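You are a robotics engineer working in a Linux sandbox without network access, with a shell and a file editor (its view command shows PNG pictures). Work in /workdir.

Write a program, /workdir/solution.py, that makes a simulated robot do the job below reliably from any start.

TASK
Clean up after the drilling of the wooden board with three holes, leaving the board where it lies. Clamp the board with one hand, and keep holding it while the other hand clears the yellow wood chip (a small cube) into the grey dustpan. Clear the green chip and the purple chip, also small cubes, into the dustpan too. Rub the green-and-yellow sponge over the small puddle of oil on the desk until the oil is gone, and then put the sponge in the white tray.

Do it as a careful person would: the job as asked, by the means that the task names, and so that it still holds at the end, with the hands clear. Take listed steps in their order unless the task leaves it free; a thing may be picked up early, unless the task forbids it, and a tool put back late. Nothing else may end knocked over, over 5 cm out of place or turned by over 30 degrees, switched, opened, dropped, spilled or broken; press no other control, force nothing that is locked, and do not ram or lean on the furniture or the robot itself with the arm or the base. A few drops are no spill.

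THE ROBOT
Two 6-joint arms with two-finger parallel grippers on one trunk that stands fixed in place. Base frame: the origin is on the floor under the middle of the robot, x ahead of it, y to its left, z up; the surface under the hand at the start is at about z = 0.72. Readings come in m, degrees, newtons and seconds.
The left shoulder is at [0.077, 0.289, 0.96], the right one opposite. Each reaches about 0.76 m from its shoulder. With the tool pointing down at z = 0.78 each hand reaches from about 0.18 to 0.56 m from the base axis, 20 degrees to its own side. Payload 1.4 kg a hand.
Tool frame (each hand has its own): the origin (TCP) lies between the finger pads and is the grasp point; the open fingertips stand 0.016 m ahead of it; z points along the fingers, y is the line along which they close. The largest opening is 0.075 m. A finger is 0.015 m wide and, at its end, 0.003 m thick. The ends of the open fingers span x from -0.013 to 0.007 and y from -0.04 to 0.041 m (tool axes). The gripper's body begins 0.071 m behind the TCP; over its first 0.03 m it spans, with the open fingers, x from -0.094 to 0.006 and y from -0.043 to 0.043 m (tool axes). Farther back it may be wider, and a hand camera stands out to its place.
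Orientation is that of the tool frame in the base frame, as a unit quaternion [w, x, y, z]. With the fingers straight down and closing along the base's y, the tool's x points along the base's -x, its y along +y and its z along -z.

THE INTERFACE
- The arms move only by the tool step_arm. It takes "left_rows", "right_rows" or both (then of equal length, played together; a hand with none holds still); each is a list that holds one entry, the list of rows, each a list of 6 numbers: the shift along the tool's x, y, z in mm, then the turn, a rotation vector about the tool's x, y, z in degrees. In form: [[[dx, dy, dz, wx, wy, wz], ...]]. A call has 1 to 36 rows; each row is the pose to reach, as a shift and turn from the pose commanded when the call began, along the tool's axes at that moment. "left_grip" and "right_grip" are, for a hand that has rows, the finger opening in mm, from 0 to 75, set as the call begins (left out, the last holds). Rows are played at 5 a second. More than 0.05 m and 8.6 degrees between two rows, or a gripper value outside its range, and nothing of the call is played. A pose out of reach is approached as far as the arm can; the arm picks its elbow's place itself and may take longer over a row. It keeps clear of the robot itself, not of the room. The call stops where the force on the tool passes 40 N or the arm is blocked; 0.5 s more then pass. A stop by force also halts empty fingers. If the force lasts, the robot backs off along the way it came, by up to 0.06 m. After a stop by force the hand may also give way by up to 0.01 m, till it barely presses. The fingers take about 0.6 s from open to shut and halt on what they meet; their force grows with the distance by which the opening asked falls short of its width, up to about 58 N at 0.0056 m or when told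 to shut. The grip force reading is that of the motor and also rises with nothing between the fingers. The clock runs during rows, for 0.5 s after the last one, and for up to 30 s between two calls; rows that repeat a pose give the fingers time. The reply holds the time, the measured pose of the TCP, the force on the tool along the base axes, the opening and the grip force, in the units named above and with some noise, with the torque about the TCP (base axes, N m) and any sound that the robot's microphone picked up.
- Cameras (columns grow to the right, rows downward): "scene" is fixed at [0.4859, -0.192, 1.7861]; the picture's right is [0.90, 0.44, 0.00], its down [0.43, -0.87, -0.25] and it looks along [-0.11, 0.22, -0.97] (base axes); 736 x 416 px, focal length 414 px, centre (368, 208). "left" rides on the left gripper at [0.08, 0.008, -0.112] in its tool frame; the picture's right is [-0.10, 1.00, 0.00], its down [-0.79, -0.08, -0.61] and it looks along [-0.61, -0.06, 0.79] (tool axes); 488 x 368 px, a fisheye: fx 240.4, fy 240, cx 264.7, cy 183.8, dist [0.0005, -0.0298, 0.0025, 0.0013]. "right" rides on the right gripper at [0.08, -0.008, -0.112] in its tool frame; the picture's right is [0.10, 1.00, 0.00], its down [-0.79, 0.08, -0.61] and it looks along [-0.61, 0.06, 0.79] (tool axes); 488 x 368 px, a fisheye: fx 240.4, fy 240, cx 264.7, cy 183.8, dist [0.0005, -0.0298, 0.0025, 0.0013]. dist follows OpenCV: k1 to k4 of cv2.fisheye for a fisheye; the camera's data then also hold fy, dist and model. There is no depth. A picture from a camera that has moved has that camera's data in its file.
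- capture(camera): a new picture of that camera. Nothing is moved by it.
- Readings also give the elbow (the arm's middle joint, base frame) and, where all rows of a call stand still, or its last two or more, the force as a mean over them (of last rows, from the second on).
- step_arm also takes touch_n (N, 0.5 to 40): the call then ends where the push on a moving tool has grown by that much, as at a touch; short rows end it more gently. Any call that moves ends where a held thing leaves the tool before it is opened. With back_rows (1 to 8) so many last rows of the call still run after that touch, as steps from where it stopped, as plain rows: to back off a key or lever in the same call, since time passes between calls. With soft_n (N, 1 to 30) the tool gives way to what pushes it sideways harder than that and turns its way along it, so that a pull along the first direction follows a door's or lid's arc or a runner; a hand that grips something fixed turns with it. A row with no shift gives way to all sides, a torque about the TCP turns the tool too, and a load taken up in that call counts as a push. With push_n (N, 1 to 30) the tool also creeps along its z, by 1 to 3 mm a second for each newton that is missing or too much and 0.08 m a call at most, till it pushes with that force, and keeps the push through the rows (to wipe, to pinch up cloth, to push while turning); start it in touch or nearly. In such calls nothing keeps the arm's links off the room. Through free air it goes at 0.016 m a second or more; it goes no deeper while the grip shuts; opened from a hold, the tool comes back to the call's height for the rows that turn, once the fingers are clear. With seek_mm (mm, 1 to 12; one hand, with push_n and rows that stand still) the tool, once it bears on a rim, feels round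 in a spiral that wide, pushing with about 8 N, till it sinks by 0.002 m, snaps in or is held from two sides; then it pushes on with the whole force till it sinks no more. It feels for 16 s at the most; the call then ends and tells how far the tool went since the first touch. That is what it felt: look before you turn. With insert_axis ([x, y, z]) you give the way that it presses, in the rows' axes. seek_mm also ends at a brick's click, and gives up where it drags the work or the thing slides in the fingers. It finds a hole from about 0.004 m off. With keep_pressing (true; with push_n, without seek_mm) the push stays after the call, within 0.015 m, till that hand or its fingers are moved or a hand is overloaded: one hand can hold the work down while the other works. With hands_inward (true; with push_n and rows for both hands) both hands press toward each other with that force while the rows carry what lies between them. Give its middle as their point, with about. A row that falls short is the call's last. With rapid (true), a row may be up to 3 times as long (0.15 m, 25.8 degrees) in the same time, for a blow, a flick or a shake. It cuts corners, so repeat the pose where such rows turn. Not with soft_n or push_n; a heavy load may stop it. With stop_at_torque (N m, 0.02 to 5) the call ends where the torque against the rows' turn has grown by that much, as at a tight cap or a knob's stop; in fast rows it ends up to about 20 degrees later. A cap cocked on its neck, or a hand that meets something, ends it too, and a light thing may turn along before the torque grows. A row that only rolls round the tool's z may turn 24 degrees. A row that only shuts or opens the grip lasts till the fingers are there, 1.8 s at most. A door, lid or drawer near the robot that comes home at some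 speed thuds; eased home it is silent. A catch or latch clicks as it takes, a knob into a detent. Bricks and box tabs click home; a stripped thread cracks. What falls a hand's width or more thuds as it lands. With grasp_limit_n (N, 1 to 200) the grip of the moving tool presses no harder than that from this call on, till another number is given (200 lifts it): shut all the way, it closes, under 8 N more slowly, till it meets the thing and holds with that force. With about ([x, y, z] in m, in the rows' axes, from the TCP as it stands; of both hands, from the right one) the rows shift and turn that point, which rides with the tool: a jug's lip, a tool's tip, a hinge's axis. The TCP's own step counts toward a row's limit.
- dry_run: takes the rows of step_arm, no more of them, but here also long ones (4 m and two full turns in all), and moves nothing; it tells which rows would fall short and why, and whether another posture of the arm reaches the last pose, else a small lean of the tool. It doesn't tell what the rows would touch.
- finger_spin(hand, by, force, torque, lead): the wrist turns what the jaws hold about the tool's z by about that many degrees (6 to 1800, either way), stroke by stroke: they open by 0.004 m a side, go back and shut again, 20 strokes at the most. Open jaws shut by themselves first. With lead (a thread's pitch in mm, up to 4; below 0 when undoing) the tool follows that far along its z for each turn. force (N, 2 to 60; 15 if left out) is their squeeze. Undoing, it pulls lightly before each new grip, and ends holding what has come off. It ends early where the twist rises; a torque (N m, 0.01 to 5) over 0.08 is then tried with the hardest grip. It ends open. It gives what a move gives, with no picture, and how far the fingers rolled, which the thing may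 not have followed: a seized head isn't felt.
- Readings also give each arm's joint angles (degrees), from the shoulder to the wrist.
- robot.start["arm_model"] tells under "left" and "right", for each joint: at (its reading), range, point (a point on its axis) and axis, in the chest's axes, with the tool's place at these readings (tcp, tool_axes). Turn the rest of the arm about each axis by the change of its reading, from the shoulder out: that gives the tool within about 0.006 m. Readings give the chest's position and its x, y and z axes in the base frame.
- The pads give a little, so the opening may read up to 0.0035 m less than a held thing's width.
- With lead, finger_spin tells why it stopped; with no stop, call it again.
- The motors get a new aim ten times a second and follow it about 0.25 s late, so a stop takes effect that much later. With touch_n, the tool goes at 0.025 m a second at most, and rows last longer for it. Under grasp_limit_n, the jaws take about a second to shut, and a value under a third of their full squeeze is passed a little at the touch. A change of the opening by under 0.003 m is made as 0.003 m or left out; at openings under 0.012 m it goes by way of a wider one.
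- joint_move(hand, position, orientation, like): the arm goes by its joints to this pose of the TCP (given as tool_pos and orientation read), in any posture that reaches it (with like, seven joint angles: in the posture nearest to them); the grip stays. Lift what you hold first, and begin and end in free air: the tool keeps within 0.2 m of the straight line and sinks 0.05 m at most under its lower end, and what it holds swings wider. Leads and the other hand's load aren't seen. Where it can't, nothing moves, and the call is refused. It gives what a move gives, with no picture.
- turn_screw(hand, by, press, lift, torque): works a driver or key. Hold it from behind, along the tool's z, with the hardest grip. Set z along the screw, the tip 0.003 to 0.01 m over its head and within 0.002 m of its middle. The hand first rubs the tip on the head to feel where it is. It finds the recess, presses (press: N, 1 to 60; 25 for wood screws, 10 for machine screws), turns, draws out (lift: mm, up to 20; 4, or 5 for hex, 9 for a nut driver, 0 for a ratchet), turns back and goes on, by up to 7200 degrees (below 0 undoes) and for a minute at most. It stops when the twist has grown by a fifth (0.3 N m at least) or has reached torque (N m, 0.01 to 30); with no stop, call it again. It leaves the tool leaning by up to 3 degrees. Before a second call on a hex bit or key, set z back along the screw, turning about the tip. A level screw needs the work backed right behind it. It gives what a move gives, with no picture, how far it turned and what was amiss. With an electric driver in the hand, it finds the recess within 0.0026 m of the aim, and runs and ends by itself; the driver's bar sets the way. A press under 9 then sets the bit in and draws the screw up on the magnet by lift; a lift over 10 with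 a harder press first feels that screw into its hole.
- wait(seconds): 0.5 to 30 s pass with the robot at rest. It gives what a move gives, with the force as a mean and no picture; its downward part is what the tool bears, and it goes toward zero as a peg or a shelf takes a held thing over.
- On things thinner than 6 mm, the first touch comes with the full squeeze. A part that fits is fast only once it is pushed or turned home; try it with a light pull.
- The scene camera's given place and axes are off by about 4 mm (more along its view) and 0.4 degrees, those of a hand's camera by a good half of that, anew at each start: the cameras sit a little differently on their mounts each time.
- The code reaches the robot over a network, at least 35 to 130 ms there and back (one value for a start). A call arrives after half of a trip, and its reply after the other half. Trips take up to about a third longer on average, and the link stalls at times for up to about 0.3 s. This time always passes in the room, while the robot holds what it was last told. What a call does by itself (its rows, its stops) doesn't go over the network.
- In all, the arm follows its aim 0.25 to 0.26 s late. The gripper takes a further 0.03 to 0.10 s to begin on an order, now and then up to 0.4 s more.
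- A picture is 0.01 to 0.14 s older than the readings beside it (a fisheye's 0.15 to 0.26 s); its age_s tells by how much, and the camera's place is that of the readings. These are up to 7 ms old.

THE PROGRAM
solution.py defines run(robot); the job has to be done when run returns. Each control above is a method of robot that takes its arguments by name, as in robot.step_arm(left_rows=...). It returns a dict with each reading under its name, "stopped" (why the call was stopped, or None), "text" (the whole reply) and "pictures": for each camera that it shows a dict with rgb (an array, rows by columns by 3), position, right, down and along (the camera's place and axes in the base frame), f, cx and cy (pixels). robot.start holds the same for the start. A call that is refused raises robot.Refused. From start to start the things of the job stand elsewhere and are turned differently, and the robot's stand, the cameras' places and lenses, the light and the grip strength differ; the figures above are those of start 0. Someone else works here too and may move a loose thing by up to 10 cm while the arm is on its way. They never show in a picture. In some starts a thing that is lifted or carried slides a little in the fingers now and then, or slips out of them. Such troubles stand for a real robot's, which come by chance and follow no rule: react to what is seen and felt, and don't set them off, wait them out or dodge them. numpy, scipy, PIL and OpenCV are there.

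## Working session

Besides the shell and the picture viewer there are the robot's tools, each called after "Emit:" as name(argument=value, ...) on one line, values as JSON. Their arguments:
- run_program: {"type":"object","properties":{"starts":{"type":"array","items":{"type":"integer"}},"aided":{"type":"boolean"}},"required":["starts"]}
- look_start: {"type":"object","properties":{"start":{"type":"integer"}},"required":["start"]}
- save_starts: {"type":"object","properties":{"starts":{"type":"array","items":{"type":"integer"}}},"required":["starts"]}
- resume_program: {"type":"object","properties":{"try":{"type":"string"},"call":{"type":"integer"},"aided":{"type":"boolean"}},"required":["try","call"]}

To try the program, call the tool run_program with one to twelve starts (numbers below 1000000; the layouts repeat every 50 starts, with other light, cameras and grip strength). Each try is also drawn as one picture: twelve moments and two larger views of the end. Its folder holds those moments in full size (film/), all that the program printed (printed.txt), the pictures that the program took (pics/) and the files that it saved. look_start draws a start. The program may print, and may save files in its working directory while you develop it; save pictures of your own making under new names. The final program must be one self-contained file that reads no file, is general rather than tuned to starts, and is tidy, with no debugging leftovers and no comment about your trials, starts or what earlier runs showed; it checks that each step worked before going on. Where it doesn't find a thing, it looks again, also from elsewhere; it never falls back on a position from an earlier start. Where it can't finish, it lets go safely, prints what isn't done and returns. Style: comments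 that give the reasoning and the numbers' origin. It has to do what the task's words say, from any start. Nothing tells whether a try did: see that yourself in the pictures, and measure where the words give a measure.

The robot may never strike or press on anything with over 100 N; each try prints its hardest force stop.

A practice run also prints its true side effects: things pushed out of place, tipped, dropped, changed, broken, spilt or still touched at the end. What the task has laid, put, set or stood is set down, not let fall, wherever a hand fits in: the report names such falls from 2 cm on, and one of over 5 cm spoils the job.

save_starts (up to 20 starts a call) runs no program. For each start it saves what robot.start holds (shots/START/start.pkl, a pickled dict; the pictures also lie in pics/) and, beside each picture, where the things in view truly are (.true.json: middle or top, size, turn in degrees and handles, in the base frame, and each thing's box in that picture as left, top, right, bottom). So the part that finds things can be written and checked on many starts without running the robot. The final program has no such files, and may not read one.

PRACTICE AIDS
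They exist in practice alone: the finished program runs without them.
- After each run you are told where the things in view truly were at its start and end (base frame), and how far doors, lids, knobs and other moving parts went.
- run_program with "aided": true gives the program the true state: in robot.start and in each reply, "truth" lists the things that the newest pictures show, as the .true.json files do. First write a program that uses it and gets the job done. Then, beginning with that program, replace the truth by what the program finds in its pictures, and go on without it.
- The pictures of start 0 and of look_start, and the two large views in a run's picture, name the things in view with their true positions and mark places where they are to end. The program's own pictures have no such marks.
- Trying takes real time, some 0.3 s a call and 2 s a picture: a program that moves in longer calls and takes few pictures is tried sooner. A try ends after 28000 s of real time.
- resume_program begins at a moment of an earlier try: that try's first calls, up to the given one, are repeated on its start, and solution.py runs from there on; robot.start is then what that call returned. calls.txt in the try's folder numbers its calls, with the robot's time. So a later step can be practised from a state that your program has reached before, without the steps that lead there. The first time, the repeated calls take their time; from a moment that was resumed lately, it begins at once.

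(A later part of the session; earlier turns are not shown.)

```bash
cd /workdir && cat src/a_base.py src/b_arm.py src/e_act.py devsrc/trouble.py
```

```text
import collections
import itertools

import cv2
import numpy as np
from scipy.spatial.transform import Rotation

# ---------------------------------------------------------------- geometry

DESK = 0.72                                   # height of the desk top
SIDE = {"left": 1.0, "right": -1.0}
OTHER = {"left": "right", "right": "left"}
UP = np.array([0.0, 0.0, 1.0])


def turn(axis, angle):
    """Rotation matrices about axis 0, 1 or 2; the angle may be an array."""
    angle = np.asarray(angle, float)
    i, j = (axis + 1) % 3, (axis + 2) % 3
    R = np.zeros(angle.shape + (3, 3))
    R[..., axis, axis] = 1
    R[..., i, i] = R[..., j, j] = np.cos(angle)
    R[..., j, i] = np.sin(angle)
    R[..., i, j] = -np.sin(angle)
    return R


def pose(p, R):
    p = np.asarray(p, float)
    T = np.zeros(np.broadcast_shapes(p.shape[:-1], R.shape[:-2]) + (4, 4))
    T[..., :3, :3], T[..., :3, 3], T[..., 3, 3] = R, p, 1
    return T


def inv(T):
    return pose(-T[:3, :3].T @ T[:3, 3], T[:3, :3].T)


def apply(T, points):
    return np.asarray(points, float) @ T[:3, :3].T + T[:3, 3]


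def shifted(T, by):
    return pose(T[..., :3, 3] + by, T[..., :3, :3])


def rotvec(R):
    return Rotation.from_matrix(R).as_rotvec()


def apart(A, B):
    """Distance (m) and angle (degrees) between two poses."""
    return np.linalg.norm(A[:3, 3] - B[:3, 3]), np.degrees(np.linalg.norm(rotvec(A[:3, :3].T @ B[:3, :3])))


def line(A, B, step=0.01, turn_step=3.0):
    """Poses on the straight way from A to B, without A."""
    distance, angle = apart(A, B)
    n = max(1, int(np.ceil(max(distance / step, angle / turn_step))))
    s = np.arange(1, n + 1)[:, None] / n
    R = A[:3, :3] @ Rotation.from_rotvec(s * rotvec(A[:3, :3].T @ B[:3, :3])).as_matrix()
    return list(pose(A[:3, 3] + s * (B[:3, 3] - A[:3, 3]), R))


def tool_rot(heading, lean=0.0, cant=0.0):
    """Tool orientation (degrees). All zero: fingers down, camera on the robot's side. lean tips
    the fingers towards the heading, which lowers the camera; cant tips the line of closing."""
    heading, lean, cant = np.radians(heading), np.radians(lean), np.radians(cant)
    return turn(2, heading) @ turn(0, cant) @ turn(1, -lean) @ np.diag([-1.0, 1.0, -1.0])


def placed(place):
    """A thing's place is (x, y, height of its foot, yaw in radians)."""
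    return pose(place[:3], turn(2, place[3]))


def grid(*axes):
    """All combinations of the given values, one array for each axis."""
    return np.array(list(itertools.product(*axes)), float).T


# ---------------------------------------------------------------- the arm
# Link lengths (m) and joint ranges as robot.start["arm_model"] gives them. The six angles are:
# swivel, shoulder, elbow, wrist pitch, wrist yaw, roll.

UPPER, FORE, WRIST = 0.264, np.array([0.245, 0, 0.06]), 0.074
HAND = np.array([0.1663, 0, -0.044])          # from the wrist to the TCP
FLANGE = np.array([[0.0, 0, 1], [0, 1, 0], [-1, 0, 0]])
# Some degrees inside the stops. The elbow keeps 11 degrees from straight: nearer, the hand can't be steered.
LIMIT = np.radians([[-140, -85, 25, -85, -80, -114], [140, 115, 170, 85, 80, 114]])


def foot(hand):
    return np.array([0.06, 0.3 * SIDE[hand], 0.96])


def frames(hand, q):
    """Poses of upper arm, forearm, wrist link and tool."""
    q = np.moveaxis(np.asarray(q, float), -1, 0)
    R1 = turn(2, q[0])
    R2 = R1 @ turn(1, q[1])
    R3 = R2 @ turn(1, q[2] - np.pi / 2)
    R4 = R3 @ turn(1, q[3])
    R6 = R4 @ turn(2, q[4]) @ turn(0, q[5])
    shoulder = foot(hand) + R1 @ [0.02, 0, 0]
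    elbow = shoulder + R2 @ [0, 0, UPPER]
    wrist = elbow + R3 @ FORE
    return pose(shoulder, R2), pose(elbow, R3), pose(wrist, R4), pose(wrist + R4 @ [WRIST, 0, 0] + R6 @ HAND, R6 @ FLANGE)


def joints(hand, T):
    """The angles for a tool pose. Out of reach, the elbow comes out 5 degrees from straight, beyond its limit."""
    R6 = T[..., :3, :3] @ FLANGE.T
    w = T[..., :3, 3] - R6 @ HAND - foot(hand)
    swivel = np.arctan2(w[..., 1], w[..., 0])
    M = turn(2, -swivel) @ R6
    pitch = np.arctan2(-M[..., 2, 0], M[..., 0, 0])
    r = np.hypot(w[..., 0], w[..., 1]) - 0.02 - WRIST * np.cos(pitch)
    z = w[..., 2] + WRIST * np.sin(pitch)
    fore = np.linalg.norm(FORE)
    bend = np.arccos(np.clip((r * r + z * z - UPPER ** 2 - fore ** 2) / (2 * UPPER * fore), -1, 0.996))
    shoulder = np.arctan2(r, z) - np.arctan2(fore * np.sin(bend), UPPER + fore * np.cos(bend))
    elbow = bend + np.arctan2(FORE[2], FORE[0])
    return np.stack([swivel, shoulder, elbow, pitch - (shoulder + elbow - np.pi / 2),
                     np.arcsin(np.clip(M[..., 1, 0], -1, 1)), np.arctan2(-M[..., 1, 2], M[..., 1, 1])], -1)


def slack(q):
    """Degrees from the nearest end of a joint's range; below 0 the pose is out of reach."""
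    return np.degrees(np.minimum(q - LIMIT[0], LIMIT[1] - q).min(-1))


def spare(q):
    """How much farther the arm could reach, in m."""
    return (UPPER + np.linalg.norm(FORE)) * (1 - np.cos((q[..., 2] - np.arctan2(FORE[2], FORE[0])) / 2))


def friction(hand, T):
    """By how much each joint stops short of its command, as measured with small steps to and fro.
    The shoulder's share grows with the reach."""
    return np.radians([0.2, 0.2 + 1.07 * np.linalg.norm(T[:2, 3] - foot(hand)[:2]), 0.25, 0.2, 0.25, 0.3])


def push_lead(hand, q, force):
    """By how much each joint has to be commanded ahead for the TCP to push straight down with this force.
    The stiffnesses (N m per radian) come from the force readings against a known lead."""
    height = frames(hand, q + 1e-4 * np.eye(7, 6))[3][:, 2, 3]
    return force * (height[6] - height[:6]) / 1e-4 / np.array([80, 80, 80, 10, 10, 10])


# The arm's bulk as balls (x, y, z, radius) in the frames above, after the gripper's given
# measures and the arm's outline in the pictures. The first three of a finger are its tip.
FINGER = np.array([[-0.003, 0.002, 0.009, 0.007], [0, 0.003, -0.003, 0.007], [-0.015, 0.003, -0.003, 0.007]]
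                  + [[x, 0.006, -0.018, 0.009] for x in (-0.002, -0.019, -0.035)]
                  + [[x, 0.009, -0.036, 0.012] for x in (-0.005, -0.028, -0.051)]
                  + [[x, 0.012, -0.056, 0.014] for x in (-0.006, -0.032, -0.058, -0.083)])
BODY = ([[x, y, -0.074, 0.017] for x in (-0.009, -0.044, -0.079) for y in (-0.032, 0, 0.032)]
        + [[-0.044, 0, z, 0.033] for z in (-0.1, -0.125, -0.15, -0.175)] + [[-0.085, 0, -0.098, 0.018]]
        + [[x, 0, -0.116, 0.009] for x in (0, 0.02, 0.04, 0.06)])                # the camera's stalk
LINKS = (np.array([[0, 0, z, 0.045] for z in (0, 0.06, 0.12, 0.18)]),
         np.array([[0, 0, 0, 0.055], [0.01, 0, 0.05, 0.05]] + [[x, 0, 0.04, 0.05] for x in (0.06, 0.11, 0.16, 0.205)]),
         np.array([[0, 0, 0, 0.048], [0.04, 0, 0.02, 0.036], [0.074, 0, 0.058, 0.044]]))


def carried(T, balls):
    """Balls given in the frames T, in the base frame."""
    P = balls[:, :3] @ np.swapaxes(T[..., :3, :3], -1, -2) + T[..., None, :3, 3]
    return np.concatenate([P, np.broadcast_to(balls[:, 3:], P.shape[:-1] + (1,))], -1)


def hand_balls(hand, opening):
    finger = FINGER + [0, opening / 2, 0, 0]
    return np.vstack([finger, finger * [1, -1, 1, 1], BODY, [0.087, 0.008 * SIDE[hand], -0.121, 0.017]])


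def arm_balls(hand, q, tool_balls):
    parts = [carried(T, balls) for T, balls in zip(frames(hand, q), LINKS + (tool_balls,))]
    return np.concatenate(parts[::-1], -2)


def gaps(A, B):
    """The free room between each of the n arms A and each of the m arms B, as an n by m array."""
    A, b = A.astype(np.float32), B.astype(np.float32).reshape(-1, 4)
    squares = (b[:, :3] ** 2).sum(1)
    out = np.empty((len(A), len(B)))
    for i, a in enumerate(A):
        d = np.sqrt(np.maximum((a[:, :3] ** 2).sum(1)[:, None] + squares - 2 * a[:, :3] @ b[:, :3].T, 0))
        out[i] = ((d - a[:, 3:]).min(0) - b[:, 3]).reshape(len(B), -1).min(1)
    return out


# ---------------------------------------------------------------- moving an arm

class Setback(Exception):
    """A step didn't work out; the text tells how."""


class Arm:
    def __init__(self, robot, hand):
        self.robot, self.hand = robot, hand
        self.read(robot.start)
        self.lead = np.zeros(6)               # by how much the joints' commands are ahead of their readings
        self.mount = inv(self.at) @ camera_pose(robot.start["pictures"][hand])
        self.load, self.hold = None, None     # the thing in the fingers, and its pose in the tool's frame
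        self.clamp, self.seat = None, None    # the stance in which it holds the board, and the reading there
        self.spread = self.opening            # the opening with which it came to the last thing
        self.sighting = None                  # of its last look: the thing's place, and the hand's shift and swing
        self.hover = None                     # where to back away to, while the hand is down at a thing
        self.trail = []                       # the poses by which it has come here

    def read(self, reply):
        w, x, y, z = reply[self.hand + "_orientation"]
        self.at = pose(reply[self.hand + "_tool_pos"], Rotation.from_quat([x, y, z, w]).as_matrix())
        self.opening, self.squeeze = reply[self.hand + "_opening"], reply[self.hand + "_finger_force"]

    def holds(self):
        """Whether the fingers still have what they took. The sponge pushes back with about 6 N;
        a chip is 30 to 42 mm across, and the board 14 mm at its thinnest."""
        if self.load == "sponge":
            return self.squeeze > 2
        if self.clamp and not self.clamp.shut:                   # pressing, they would sink if the board got away
            return apart(self.at, self.seat)[0] < 0.006
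        return (0.02 < self.opening < 0.046 if self.load else self.opening > 0.008) and self.squeeze > 3

    def tool_balls(self, opening=0.0):
        balls = hand_balls(self.hand, max(opening, self.opening))
        return np.vstack([balls, load_balls(self.load, self.hold)]) if self.load else balls

    def balls(self):
        return arm_balls(self.hand, joints(self.hand, self.at), self.tool_balls())

    def step(self, rows, opening=None, **options):
        """One call of step_arm. Tells why the robot stopped, if it did."""
        if opening is not None:
            options[self.hand + "_grip"] = opening * 1000
        reply = self.robot.step_arm(**{self.hand + "_rows": [np.round(rows, 3).tolist()]}, **options)
        self.read(reply)
        if reply["stopped"]:
            self.lead = np.zeros(6)
        return reply["stopped"]

    def run_through(self, aims, opening=None):
        """Commands these poses, the first of which is the present command."""
        steps = inv(aims[0]) @ aims[1:]
        return self.step(np.c_[steps[:, :3, 3] * 1000, np.degrees(rotvec(steps[:, :3, :3]))], opening)

    def play(self, poses, opening, gain):
        """Takes the reading through the poses. Each joint is commanded ahead by its friction; that lead
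        changes sides within 0.2 degrees of turning back, and the gain is the share of that change which is made."""
        q = joints(self.hand, np.array([self.at, *poses]))
        ahead = self.lead
        aims = [frames(self.hand, q[0] + ahead)[3]]
        for T, before, now in zip(poses, q, q[1:]):
            lag = friction(self.hand, T)
            self.lead = np.clip(self.lead + lag * np.degrees(now - before) / 0.1, -lag, lag)
            aims += line(aims[-1], frames(self.hand, now + ahead + gain * (self.lead - ahead))[3], 0.048, 8.4)    # a row's limits
        aims = np.array(aims + aims[-1:])     # the last one twice, to be at rest for a picture
        for i in range(0, len(aims) - 1, 24):                    # 24 rows turn by less than half a turn
            stopped = self.run_through(aims[i:i + 25], opening)
            if stopped or apart(aims[i:i + 25][-1], self.at)[0] > 0.04:
                return stopped or "it fell short"
        return None

    def follow(self, poses, opening=None, gain=1.0):
        for _ in range(5):
            stopped = self.play(poses, opening, gain)
            if self.load and not self.holds():
                raise Setback(f"the {self.hand} hand has lost the {self.load}")
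            if not stopped:
                return
            if "left the tool" not in stopped:                   # the soft sponge sets that stop off while it is held
                break
            nearest = np.argmin([apart(T, self.at)[0] for T in poses])
            poses = poses[min(nearest + 1, len(poses) - 1):]
        raise Setback(f"the {self.hand} arm was stopped: {stopped}")

    def settle(self, T, within=0.002):
        """Goes straight to T, and takes up what is left if that is more than wanted. The gain falls,
        since too little lead is made good by the next step, whereas too much swings to and fro."""
        for leeway, gain in zip(np.maximum(within, (0.002, 0.003, 0.004, 0.005)), (1, 0.85, 0.7, 0.7)):
            distance, angle = apart(self.at, T)
            if distance > leeway or angle > 500 * leeway:
                self.follow(line(self.at, T, 0.012), gain=gain)

    def lower(self, T, doubt):
        """Sets the load down at T, whose height may be off by doubt: from there it sinks by up to 3 mm
        a row till the load bears. Unlike a stop at a touch, this isn't fooled by friction."""
        self.settle(shifted(T, doubt * UP), 0.004)
        self.step(np.zeros((round(2 * doubt / 0.003) + 4, 6)), push_n=2, insert_axis=(-self.at[2, :3]).tolist())

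    def bear_down(self, force):
        """Presses straight down until the next move. A command that just lies deeper won't do for that:
        the wrist is eight times as soft as the arm, and the hand would skid sideways."""
        q = joints(self.hand, self.at)
        aims = q + self.lead + np.linspace(0, 1, 8)[[*range(8), 7, 7], None] * push_lead(self.hand, q, force)
        if not self.run_through(frames(self.hand, aims)[3]):
            self.lead = aims[-1] - joints(self.hand, self.at)

    def grip(self, opening, force=200):
        self.step(np.zeros((1, 6)), opening, grasp_limit_n=force)

    def back_away(self):
        if self.hover is not None:
            hover, self.hover = self.hover, None
            self.settle(hover, 0.012)

    def view(self):
        picture = self.robot.capture(camera=self.hand)["pictures"][self.hand]
        load = carried(self.at, load_balls(self.load, self.hold)) if self.load else ()
        return View(picture, load, mount=self.mount, opening=self.opening)


# ---- DEV ONLY: emulated troubles
_T = {}


def _setup(robot):
    rng = np.random.default_rng(int(np.asarray(robot.start["pictures"]["scene"]["rgb"]).sum()))
    _T.update(rng=rng, move=list(rng.choice(["board", "green", "purple", "sponge", "pan", "tray"], 2, replace=False)),
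              slip=list(rng.choice(["yellow", "green", "purple", "sponge"], 2, replace=False, p=[.3, .15, .15, .4])), skip=int(rng.integers(0, 4)))
    print("TROUBLE plan", _T["move"], _T["slip"])


def _corrupt(job, name):
    if name not in _T["move"] or name not in job.things:
        return
    _T["move"].remove(name)
    rng = _T["rng"]
    rest = {k: v for k, v in job.things.items() if k != name and not (name == "board" and k == "yellow") and not (name == "pan" and v[2] > DESK)}
    for _ in range(200):
        a = rng.random() * 6.283
        d = np.r_[rng.uniform(0.03, 0.1) * np.array([np.cos(a), np.sin(a)]), 0, rng.normal() * 0.2]
        p = job.things[name] + d
        pts = np.linspace(HULL[name][:, None], HULL[name][None], 6).reshape(-1, 3) * [1, 1, 0]
        if distances(np.c_[apply(placed(p), pts), np.zeros(len(pts))], boxes_of(rest) + list(job.clutter)).min() > 0.025 \
                and 0.3 < p[0] < 0.62 and -0.32 < p[1] < 0.33:
            M = placed(p) @ inv(placed(job.things[name]))
            for k in set(job.things) - set(rest):
                job.things[k] = np.r_[apply(M, job.things[k][:3])[:2], job.things[k][2], job.things[k][3] + d[3]]
            print("TROUBLE moved", name, d.round(3))
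            return


def _before_choose(job, name, *a):
    _corrupt(job, "board" if name == "yellow" else name)
    if name in CHIPS and _T["rng"].random() < 0.5:
        _corrupt(job, "pan")


_wrap(Job, "choose", None, _before_choose)
_wrap(Job, "stow_sponge", None, lambda job: _corrupt(job, "tray"))
_follow = Arm.follow


def _slipping(arm, poses, opening=None, gain=1.0):
    import sys
    if arm.load in _T["slip"] and sys._getframe(1).f_code.co_name == "travel" and len(poses) > 3:
        if arm.load == "sponge" and _T["skip"] > 0:
            _T["skip"] -= 1
        else:
            _T["slip"].remove(arm.load)
            k = int(_T["rng"].integers(1, len(poses) - 1))
            _follow(arm, poses[:k], opening, gain)
            print("TROUBLE slip", arm.load, arm.at[:3, 3].round(3))
            arm.step(np.zeros((3, 6)), 0.075 if arm.load == "sponge" else 0.045)
            arm.step(np.zeros((3, 6)), ACROSS if arm.load == "sponge" else 0.0)
            poses = poses[k:]
    return _follow(arm, poses, opening, gain)


Arm.follow = _slipping


def run(robot):
    _setup(robot)
    Job(_Robot(robot)).run()
```

```bash
cd /workdir && cat src/c_vis.py
```

```text
# ---------------------------------------------------------------- the things' shapes
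# All in the thing's own frame (origin under its middle), measured in the cameras' pictures.

CHIPS = ("yellow", "green", "purple")
CHIP = 0.03                                   # edge of a chip
BOARD = (0.064, 0.2, 0.026)
SPONGE = (0.09, 0.06, 0.032)
PAN_FLOOR, TRAY_FLOOR = 0.005, 0.004
SQUARE_HOLE, ROUND_HOLE, OBLONG_HOLE = -0.07, -0.014, 0.054    # along the board; all 0.034 wide


def corners(x, y, z0, z1):
    return grid((-x / 2, x / 2), (-y / 2, y / 2), (z0, z1)).T


def rounded(x, y, r, z):
    a = np.radians([0, 45, 90])
    quarter = np.c_[x / 2 - r + r * np.cos(a), y / 2 - r + r * np.sin(a), [z] * 3]
    return np.vstack([quarter * [i, j, 1] for i in (1, -1) for j in (1, -1)])


def ring(points):
    return np.stack([points, np.roll(points, -1, 0)], 1)


def board_rims():
    """The rims of the holes, and for each piece of rim the middle of its hole. The square one comes last."""
    a = np.radians(np.arange(0, 360, 30))
    square = np.array([[-1, -1, 0], [1, -1, 0], [1, 1, 0], [-1, 1, 0]])
    circle = 0.0174 * np.c_[np.cos(a), np.sin(a), 0 * a]
    middles = np.array([[0, y, BOARD[2]] for y in [OBLONG_HOLE] * 4 + [ROUND_HOLE] * 12 + [SQUARE_HOLE] * 4])
    return np.vstack([ring(square * [0.017, 0.032, 0]), ring(circle), ring(square * 0.017)]) + middles[:, None], middles


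RIMS = board_rims()
HULL = {name: corners(CHIP, CHIP, 0, CHIP) for name in CHIPS}
HULL["board"] = corners(BOARD[0], BOARD[1], 0, BOARD[2])
HULL["sponge"] = np.vstack([rounded(0.092, 0.062, 0.007, z) for z in (0.026, 0.032)])   # its green layer
HULL["tray"] = rounded(0.169, 0.119, 0.015, 0.032)               # its rim; the walls mirror the wood
HULL["pan"] = np.array([[x, y, z] for y in (-0.121, 0.121)       # the lip is at +x, the handle at -x
                        for x, z in ((-0.082, 0), (-0.08, 0.051), (0, 0.043), (0.132, 0.002))])
# The point that a thing's patch of colour is centred on, and that patch's area from above.
PATCH = {name: ((0, 0, CHIP / 2), 0.0011) for name in CHIPS}
PATCH.update(board=((0, OBLONG_HOLE, BOARD[2]), 0.0021), sponge=((0, 0, 0.03), 0.0057),
             tray=((0, 0, 0.02), 0.018), pan=((0, 0, 0.01), 0.038))
SYMMETRY = dict({name: 90 for name in CHIPS}, board=360, pan=360, sponge=180, tray=180)
# The mix of red, green and blue that is higher inside a thing's outline than on the desk.
CONTRAST = dict(yellow=(0.2, 0.85, -1), green=(-1, 0, 0), purple=(0, -1, 0), sponge=(-1, 0, 0),
                tray=(-0.7, 0, 0.7), pan=(-1, 0, 0.2), board=(0, -1, 0))
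PUDDLE_AREA, PUDDLE_RADIUS = 0.0008, 0.045    # half of what the puddles measure; 7 mm more than they reach
WORK_AREA = np.array([[0.12, -0.5], [0.92, 0.5]])              # about what the two arms reach


def outline(name, place, eye, covered=True):
    """A thing's edges as seen from eye, in its own frame, and for each a point on its inner side."""
    if name == "board":                       # wood on wood: only the holes stand out, unless a chip covers one
        return [part[:-4] if covered else part for part in RIMS]
    V = HULL[name]
    d = V - apply(inv(placed(place)), eye)
    z = d.mean(0) / np.linalg.norm(d.mean(0))
    across = np.linalg.svd(z[None])[2][1:]
    flat = d @ across.T / np.maximum(d @ z, 1e-3)[:, None]
    order = cv2.convexHull(flat.astype(np.float32), returnPoints=False)[:, 0]
    return ring(V[order]), np.tile(V.mean(0), (len(order), 1))


def surface(things, name, xy):
    """Height of what the named thing rests on at xy."""
    for base, low, high, top in (("board", (-0.032, -0.1), (0.032, 0.1), BOARD[2]),
                                 ("pan", (-0.08, -0.12), (0.1, 0.12), PAN_FLOOR),
                                 ("tray", (-0.073, -0.048), (0.073, 0.048), TRAY_FLOOR)):
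        if name not in ("board", "pan", "tray") and base in things:
            p = apply(inv(placed(things[base])), [xy[0], xy[1], 0])[:2]
            if within(p, (low, high)):
                return DESK + top
    return DESK


# ---------------------------------------------------------------- seeing

def sample(image, uv):
    uv = np.asarray(uv, np.float32)
    flat = uv.reshape(len(uv), -1, 2)
    out = cv2.remap(image, flat, None, cv2.INTER_LINEAR, borderMode=cv2.BORDER_REPLICATE)
    return out.reshape(uv.shape[:-1] + image.shape[2:])


def contours(mask, least):
    """The outlines of those patches that are at least so many pixels thick."""
    mask = cv2.morphologyEx(mask.astype(np.uint8), cv2.MORPH_OPEN, np.ones((least, least), np.uint8))
    return cv2.findContours(mask, cv2.RETR_EXTERNAL, cv2.CHAIN_APPROX_NONE)[0]


def within(points, bounds):
    return np.all(points > bounds[0]) and np.all(points < bounds[1])


def camera_pose(picture):
    u, _, vt = np.linalg.svd(np.stack([picture["right"], picture["down"], picture["along"]], 1))
    return pose(picture["position"], u @ vt)


class View:
    """One picture. Colours are taken relative to the desk's, which undoes light and colour cast."""

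    def __init__(self, picture, arms=(), bias=0.0, mount=None, opening=0.0):
        self.rgb = np.asarray(picture["rgb"])
        self.T = shifted(camera_pose(picture), bias)
        self.f = np.array([picture["f"], picture.get("fy", picture["f"])], float)
        self.c = np.array([picture["cx"], picture["cy"]], float)
        self.k = np.array(picture["dist"], float) if picture.get("model") == "fisheye" else None
        self.tool = None if mount is None else self.T @ inv(mount)
        self.doubt = 10 if mount is None else 54                 # px; a hand is off by up to 6 degrees and 25 mm
        self.covered = True                   # whether the yellow chip may lie on the board's square hole
        image = cv2.GaussianBlur(self.rgb.astype(np.float32), (0, 0), 0.8) + 2
        self.open = np.zeros(image.shape[:2], np.float32)        # 1 where the desk can be seen
        self.open[3:-3, 3:-3] = 1
        for *middle, radius in arms:
            ahead = apply(inv(self.T), middle)[2]
            if ahead > 2 * radius:
                cv2.circle(self.open, self.project(middle).round().astype(int), int(self.f[0] * (radius + 0.006) / ahead), 0, -1)
        if mount is not None:
            self.open[self.own_hand(mount, opening) > 0] = 0
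            v, u = np.indices(self.open.shape)
            self.open[np.hypot(u - self.c[0], v - self.c[1]) > 1.04 * self.f[0]] = 0      # beyond the lens's circle
        r, g, b = np.moveaxis(image, -1, 0)
        wood = (self.open > 0) & (g > 70) & (r > 1.35 * b) & (r < 3.5 * b) & (r > 0.9 * g) & (r < 1.5 * g)
        self.image = image / np.median(image[wood] if wood.any() else image[self.open > 0], 0)
        logs = np.log(self.image + 0.02)
        self.light = logs[..., 1]
        self.red, self.blue = logs[..., 0] - self.light, logs[..., 2] - self.light
        self.tint = self.blue + 1.2 * self.red                   # low on oil, but not in shade, which also reddens
        self.pale = self.blue > 0.2 + 0.35 * np.clip(self.light, 0, 0.35)     # more so than the desk's sheen

    def correct(self, shift, swing):
        """Takes over the hand's error as a look from nearby has shown it."""
        true = pose(self.tool[:3, 3] + shift, swing @ self.tool[:3, :3])
        self.T, self.tool, self.doubt = true @ inv(self.tool) @ self.T, true, 24

    def project(self, points, T=None):
        T = self.T if T is None else T
        X = (np.asarray(points, float) - T[:3, 3]) @ T[:3, :3]
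        if self.k is None:
            return X[..., :2] / X[..., 2:] * self.f + self.c
        r = np.maximum(np.hypot(X[..., 0], X[..., 1]), 1e-9)
        angle = np.minimum(np.arctan2(r, X[..., 2]), 1.8)        # the lens model folds back farther out
        return X[..., :2] * (angle * self.stretch(angle) / r)[..., None] * self.f + self.c

    def stretch(self, angle):
        return np.polyval(np.r_[self.k[::-1], 1], angle ** 2)

    def on_plane(self, uv, z):
        """Where the rays of these pixels meet the level z (far off, for rays that don't)."""
        m = (np.asarray(uv, float) - self.c) / self.f
        ahead = np.ones_like(m[..., :1])
        if self.k is not None:
            angle = bent = np.maximum(np.linalg.norm(m, axis=-1, keepdims=True), 1e-9)
            for _ in range(8):
                angle = bent / self.stretch(angle)
            m, ahead = m * np.sin(angle) / bent, np.cos(angle)
        d = np.concatenate([m, ahead], -1) @ self.T[:3, :3].T
        return self.T[:3, 3] + d * (z - self.T[2, 3]) / np.minimum(d[..., 2:], -1e-3)

    def own_hand(self, mount, opening):
        """The pixels that the camera's own gripper covers."""
        finger = np.array([[0.008, 0, 0.017], [-0.012, 0, 0.017], [0.008, 0.004, 0.017], [0.008, 0.025, -0.055],
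                           [0.008, 0.025, -0.066], [0.008, 0, -0.066], [-0.094, 0, -0.06]]) + [0, opening / 2, 0]
        body = grid((0.009, -0.094), (-0.055, 0.055), (-0.062, -0.2)).T
        mask = np.zeros(self.rgb.shape[:2], np.uint8)
        for V in (finger, finger * [1, -1, 1], body):
            dense = np.linspace(V[:, None], V[None], 5).reshape(-1, 3)
            cv2.fillConvexPoly(mask, cv2.convexHull(self.project(dense, mount).round().astype(np.int32)), 1)
        return cv2.dilate(mask, np.ones((9, 9), np.uint8))

    def colour(self, name):
        """The pixels that have the thing's colour. The limits lie about halfway to the desk's."""
        light, red, blue = self.light, self.red, self.blue
        if name == "purple":
            return (red > 0.45) & (blue > 0.6) & (light + red > -1.7)
        if name in ("green", "sponge"):
            return (red < -0.5) & (light > -1.9)
        if name == "yellow":                  # in the shade, lit by the desk, wood is nearly as yellow
            return (blue < -0.8 + np.clip(1.75 * light, -0.7, 0)) & (np.abs(red - 0.1) < 0.22) & (light > -1.3)
        if name == "board":                   # a hole: wood, darker than all within a hole's width
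            width = int(0.05 * self.f[0] / (self.T[2, 3] - DESK)) | 1
            around = cv2.morphologyEx(light, cv2.MORPH_CLOSE, cv2.getStructuringElement(cv2.MORPH_ELLIPSE, (width, width)))
            return (light < around - 0.2) & (blue < 0.15) & (red > 0)
        return self.pale & (red < 0) & (light > -0.9)            # the pan's and the tray's grey

    def patches(self, name):
        """Middles of the patches of colour that are about the thing's size."""
        anchor, area = PATCH[name]
        found = []
        for contour in contours(self.colour(name) * self.open, 3):
            points = self.on_plane(contour[:, 0], DESK + anchor[2])
            m = cv2.moments((points[:, :2] * 1000).astype(np.float32))
            if 0.2 < m["m00"] * 1e-6 / area < (4 if name in CHIPS else 2):
                xy = np.array([m["m10"], m["m01"]]) / m["m00"] / 1000
                if within(xy, WORK_AREA):
                    found.append(self.project([xy[0], xy[1], DESK + anchor[2]]))
        return found

    def edge_samples(self, name, place, T=None):
        """Points along the outline: in the thing's frame, in the picture, and their outward normals."""
        T = self.T if T is None else T
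        at = placed(place)
        edges, inner = outline(name, place, T[:3, 3], self.covered)
        ends = self.project(apply(at, edges), T)
        counts = np.clip(np.linalg.norm(ends[:, 1] - ends[:, 0], axis=1) / 3, 1, 12).astype(int)
        k = np.repeat(np.arange(len(edges)), counts)
        along = edges[k, 1] - edges[k, 0]
        P = edges[k, 0] + np.concatenate([0.1 + 0.8 * (np.arange(n) + 0.5) / n for n in counts])[:, None] * along
        uv = self.project(apply(at, P), T)
        t = self.project(apply(at, P + 0.01 * along), T) - uv
        N = np.c_[t[:, 1], -t[:, 0]] / np.maximum(np.linalg.norm(t, axis=1, keepdims=True), 1e-9)
        inward = self.project(apply(at, P + 0.01 * (inner[k] - P)), T) - uv
        return P, uv, N * -np.sign((inward * N).sum(1))[:, None]

    def match(self, name, guesses, span):
        """Slides the outline of each guessed place by up to span pixels; gives the best score, place and shift."""
        if name == "board":
            inside = -np.clip(self.light, -1.2, 0.4) / 0.25
        elif name == "pan":                   # grey, or the black of its lip and shaded walls
            inside = self.pale | (self.light < -1.1)
        else:
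            inside = self.colour(name)
        blur = 1.0 if self.tool is None else 1.8                 # a hand's unknown tilt distorts the outline
        inside = cv2.GaussianBlur(inside.astype(np.float32), (0, 0), blur)
        steps = np.linspace(-span, span, 2 * int(np.ceil(span / 2)) + 1)
        shifts = grid(steps, steps).T[:, None]
        best = (-1.0, None, None)
        for place in guesses:
            at = placed(place)
            _, uv, N = self.edge_samples(name, place)
            seen = sample(self.open, uv + shifts)
            step = np.clip(sample(inside, uv - 2.5 * blur * N + shifts) - sample(inside, uv + 2.5 * blur * N + shifts), -0.3, 1)
            score = (step * seen).sum(1) / np.maximum(seen.sum(1), 0.4 * len(uv))
            if name == "pan":                 # its outline is nearly square: the black lip tells the front
                lip, floor = (sample(self.light, self.project(apply(at, grid([x], (-0.08, -0.04, 0, 0.04, 0.08), [0.004]).T)) + shifts)
                              for x in (0.11, 0.06))
                score = 0.7 * score + 0.3 * np.clip(floor - lip, 0, 1).mean(1)
            score -= 0.04 * np.linalg.norm(shifts[:, 0], axis=1) / span      # no sliding along a half-hidden outline
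            i = score.argmax()
            if score[i] > best[0]:
                best = (score[i], place, shifts[i, 0])
        return best

    def edges_near(self, name, place, T, reach):
        """For each point of the outline the sharpest step of colour within reach pixels across it."""
        P, uv, N = self.edge_samples(name, place, T)
        steps = np.arange(-reach - 1, reach + 1.01, 0.5)
        profile = sample(self.image, uv[:, None] + steps[:, None] * N[:, None]) @ np.array(CONTRAST[name])
        drop, at = profile[:, :-4] - profile[:, 4:], steps[2:-2]
        i = np.clip((drop * np.exp(-0.5 * (at / reach) ** 2)).argmax(1), 1, len(at) - 2)
        a, b, c = (drop[np.arange(len(drop)), i + j] for j in (-1, 0, 1))
        offset = at[i] + 0.5 * np.clip(0.5 * (a - c) / np.minimum(a - 2 * b + c, -1e-6), -1, 1)
        seen = sample(self.open, uv) > 0.99
        return P, uv + offset[:, None] * N, N, seen * np.clip((b - 0.03) / 0.07, 0, 1), seen

    def fit(self, name, place, shift):
        """Fits the thing's place to its edges. A hand's true height and tilt differ from the readings
        by some mm and degrees, so they are fitted too. Gives the share of the outline that fits,
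        the place, and the true pose of the camera."""
        pivot = (self.T if self.tool is None else self.tool)[:3, 3]
        spread = np.r_[0.05, 0.05, 0.5, (0.009, 0.045, 0.045) if self.tool is not None else (1e-6,) * 3]

        def unpack(x):
            R = Rotation.from_rotvec([x[4], x[5], 0]).as_matrix()
            camera = pose(pivot + R @ (self.T[:3, 3] - pivot) + x[3] * UP, R @ self.T[:3, :3])
            return place + [x[0], x[1], 0, x[2]], camera

        def miss(x):
            at, camera = unpack(x)
            return ((self.project(apply(placed(at), P), camera) - uv) * N).sum(1)

        def solve(x, weight, outlier):
            for _ in range(3):
                r = miss(x)
                J = np.stack([(miss(x + e) - r) / 1e-5 for e in np.eye(6) * 1e-5], 1)
                w = weight / (1 + (r / outlier) ** 2) ** 2 / 1.5 ** 2              # edges are good to 1.5 px
                x = x - np.linalg.solve(J.T @ (J * w[:, None]) + np.diag(spread ** -2.0), J.T @ (w * r) + x / spread ** 2)
            return x

        P, uv, N = self.edge_samples(name, place)
        uv = uv + shift
        x = solve(np.zeros(6), 0.1 * sample(self.open, uv) + 0.01, np.inf)         # first the outline as it was matched
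        for reach in (10, 8, 6, 4, 2.5, 2.5) if self.tool is not None else (3, 2.5, 2):
            P, uv, N, weight, seen = self.edges_near(name, *unpack(x), reach)
            x = solve(x, weight, 0.35 * reach)
        share = (weight * (np.abs(miss(x)) < 1.3)).sum() / max(seen.sum(), 0.4 * len(seen))
        return (share, *unpack(x))

    def find(self, name, things, expected=None, least=0.0):
        """Looks for a thing: all over the picture, or round the place where it is expected.
        Gives its place and the camera's true pose, or None. A find rates 2.5 at best, and has to rate least."""
        anchor = np.array(PATCH[name][0])
        self.covered = "yellow" not in things or things["yellow"][2] == DESK + BOARD[2]
        found = []

        def judge(score, place, shift, trust=0.0):
            if score > 0.45:
                share, place, camera = self.fit(name, place, shift)
                # A hand may see a thing beside what it is known to lie on.
                afloat = abs(place[2] - surface(things, name, place[:2])) > 0.01 and not (trust and self.tool is not None)
                # A corner of the sponge has the colours of two of the chips.
                on_sponge = name in CHIPS and "sponge" in things and np.all(np.abs(apply(inv(placed(things["sponge"])), place[:3])) < (0.05, 0.035, 1))
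                astray = expected is not None and np.linalg.norm(place[:2] - expected[:2]) > 0.15    # it is moved by 0.1 m at most
                if share > 0.45 and not (afloat or on_sponge or astray):
                    in_view = sample(self.open, self.edge_samples(name, place, camera)[1]).mean()
                    found.append((score + share + 0.5 * in_view + trust, place, camera))

        if expected is not None:
            judge(*self.match(name, [expected + [0, 0, 0, a] for a in np.radians([-8, -4, 0, 4, 8])], self.doubt), trust=0.25)
        if not found or found[0][0] < 2:
            for uv in self.patches(name):
                z = surface(things, name, self.on_plane(uv, DESK + BOARD[2] + anchor[2]))
                if z != DESK + BOARD[2]:
                    z = surface(things, name, self.on_plane(uv, DESK + anchor[2]))
                middle = self.on_plane(uv, z + anchor[2])
                yaws = np.radians(np.arange(0, SYMMETRY[name], 6))
                guesses = [np.r_[(middle - turn(2, yaw) @ anchor)[:2], z, yaw] for yaw in yaws]
                span = {"pan": 0.04, "tray": 0.025}.get(name, 0.012) * self.f[0] / np.linalg.norm(middle - self.T[:3, 3])
                judge(*self.match(name, guesses, span))
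        rating, *best = max(found, key=lambda entry: entry[0], default=[-1])
        return best if rating >= least else None

    def bare(self, things):
        """The pixels of the desk that neither an arm nor a known thing covers."""
        parts = contours((self.wood() & (self.light > -0.5)) * self.open, 7)      # the floor is brown too, but darker
        largest = max(map(cv2.contourArea, parts), default=0)
        mask = np.ones(self.open.shape, np.uint8)
        if largest:
            cv2.fillConvexPoly(mask, cv2.convexHull(np.vstack([c for c in parts if cv2.contourArea(c) > largest / 10])), 0)
        for name, place in things.items():
            for V in [HULL[name]] + [corners(sx, sy, 0, top) + [x, y, 0] for x, y, sx, sy, top in BOXES[name]]:
                V = apply(placed(place), V + 0.007 * np.sign(V - V.mean(0)))
                cv2.fillConvexPoly(mask, cv2.convexHull(self.project(V).round().astype(np.int32)), 1)
        return (self.open > 0) & (mask == 0)

    def wood(self):
        return (np.abs(self.red - 0.08) < 0.25) & (self.blue > -0.8) & ~self.pale & (self.light > -1)

    def on_desk(self, contour):
        return self.on_plane(contour[:, 0], DESK)[:, :2].astype(np.float32)

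    def oil(self, things):
        """The outlines of the patches of oil, the largest first. Oil takes a third of the blue out
        of the wood's colour, with a sharp rim, whereas the light that yellow things throw on it
        fades softly. A glare, which may cover all but that rim, counts where oil is beside it."""
        bare = self.bare(things)
        size = 0.05 * self.f[0] / (self.T[2, 3] - DESK)
        desk = bare & self.wood()
        wet = np.zeros_like(desk)
        for _ in range(2):                    # compared with the dry wood round about
            dry = (desk & ~wet).astype(np.float32)
            light, tint = (values - cv2.GaussianBlur(values * dry, (0, 0), size) / (cv2.GaussianBlur(dry, (0, 0), size) + 1e-6)
                           for values in (self.light, self.tint))
            oily = desk & (tint < -0.17) & (np.abs(light) < 0.3)
            near = cv2.distanceTransform(1 - oily.astype(np.uint8), cv2.DIST_L2, 3) < 0.7 * size
            glare = bare & near & (self.blue > 0.2) & (light > 0.05) & (light + tint > 0.22)
            wet = oily | glare
        rim = cv2.morphologyEx(self.tint - light * glare, cv2.MORPH_GRADIENT, np.ones((5, 5)))
        found = []
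        for contour in contours(cv2.morphologyEx(wet.astype(np.uint8), cv2.MORPH_CLOSE, np.ones((4, 4))), 3):
            u, v = contour[:, 0].T
            points = self.on_desk(contour)
            if np.percentile(rim[v, u], 35) > 0.18 and oily[v, u].mean() > 0.15 and within(points, WORK_AREA):
                found.append(points)
        return sorted(found, key=cv2.contourArea, reverse=True)

    def stains(self, things, middle):
        """The points near middle where the tint changes sharply, as at the rim of what is left of a puddle.
        A fleck of 8 mm changes it by 0.23 in the scene picture; the wood's and the camera's grain by 0.09 at most."""
        change = cv2.morphologyEx(self.tint, cv2.MORPH_GRADIENT, np.ones((5, 5)))
        v, u = np.nonzero((change > 0.13) & (cv2.erode(self.bare(things).astype(np.uint8), np.ones((5, 5), np.uint8)) > 0))
        points = self.on_plane(np.c_[u, v], DESK)[:, :2]
        return points[np.linalg.norm(points - middle, axis=1) < PUDDLE_RADIUS]

    def hides(self, balls, middle):
        """Whether any of the balls is in the way of the view of a puddle."""
        depth = apply(inv(self.T), np.vstack([balls[:, :3], [*middle, DESK]]))[:, 2]
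        off = np.linalg.norm(self.project(balls[:, :3]) - self.project([*middle, DESK]), axis=1) / self.f[0]
        return np.any(off < (balls[:, 3] + 0.015) / depth[:-1] + PUDDLE_RADIUS / depth[-1])

    def clutter(self, things):
        """Boxes round whatever else shows on the desk that is neither wood nor shade. Heights can't
        be seen from above, so a thing is taken to be as high as it is wide, up to 0.06 m."""
        foreign = self.pale | (np.abs(self.red - 0.08) > 0.3) | (self.blue < -1.1) | (self.light < -1.5)
        known = np.array([place[:2] for place in things.values()]).reshape(-1, 2)
        boxes = []
        for contour in contours(self.bare(things) & foreign, 4):
            points = self.on_desk(contour)
            (x, y), size, yaw = cv2.minAreaRect(points)
            covers = np.abs((known - (x, y)) @ turn(2, np.radians(yaw))[:2, :2]) < np.array(size) / 2 + 0.02
            if any(within(p, WORK_AREA) for p in points) and not covers.all(1).any():
                boxes.append((x, y, np.radians(yaw), size[0] / 2, size[1] / 2, DESK + min(*size, 0.06)))
        return np.reshape(boxes, (-1, 6))
```

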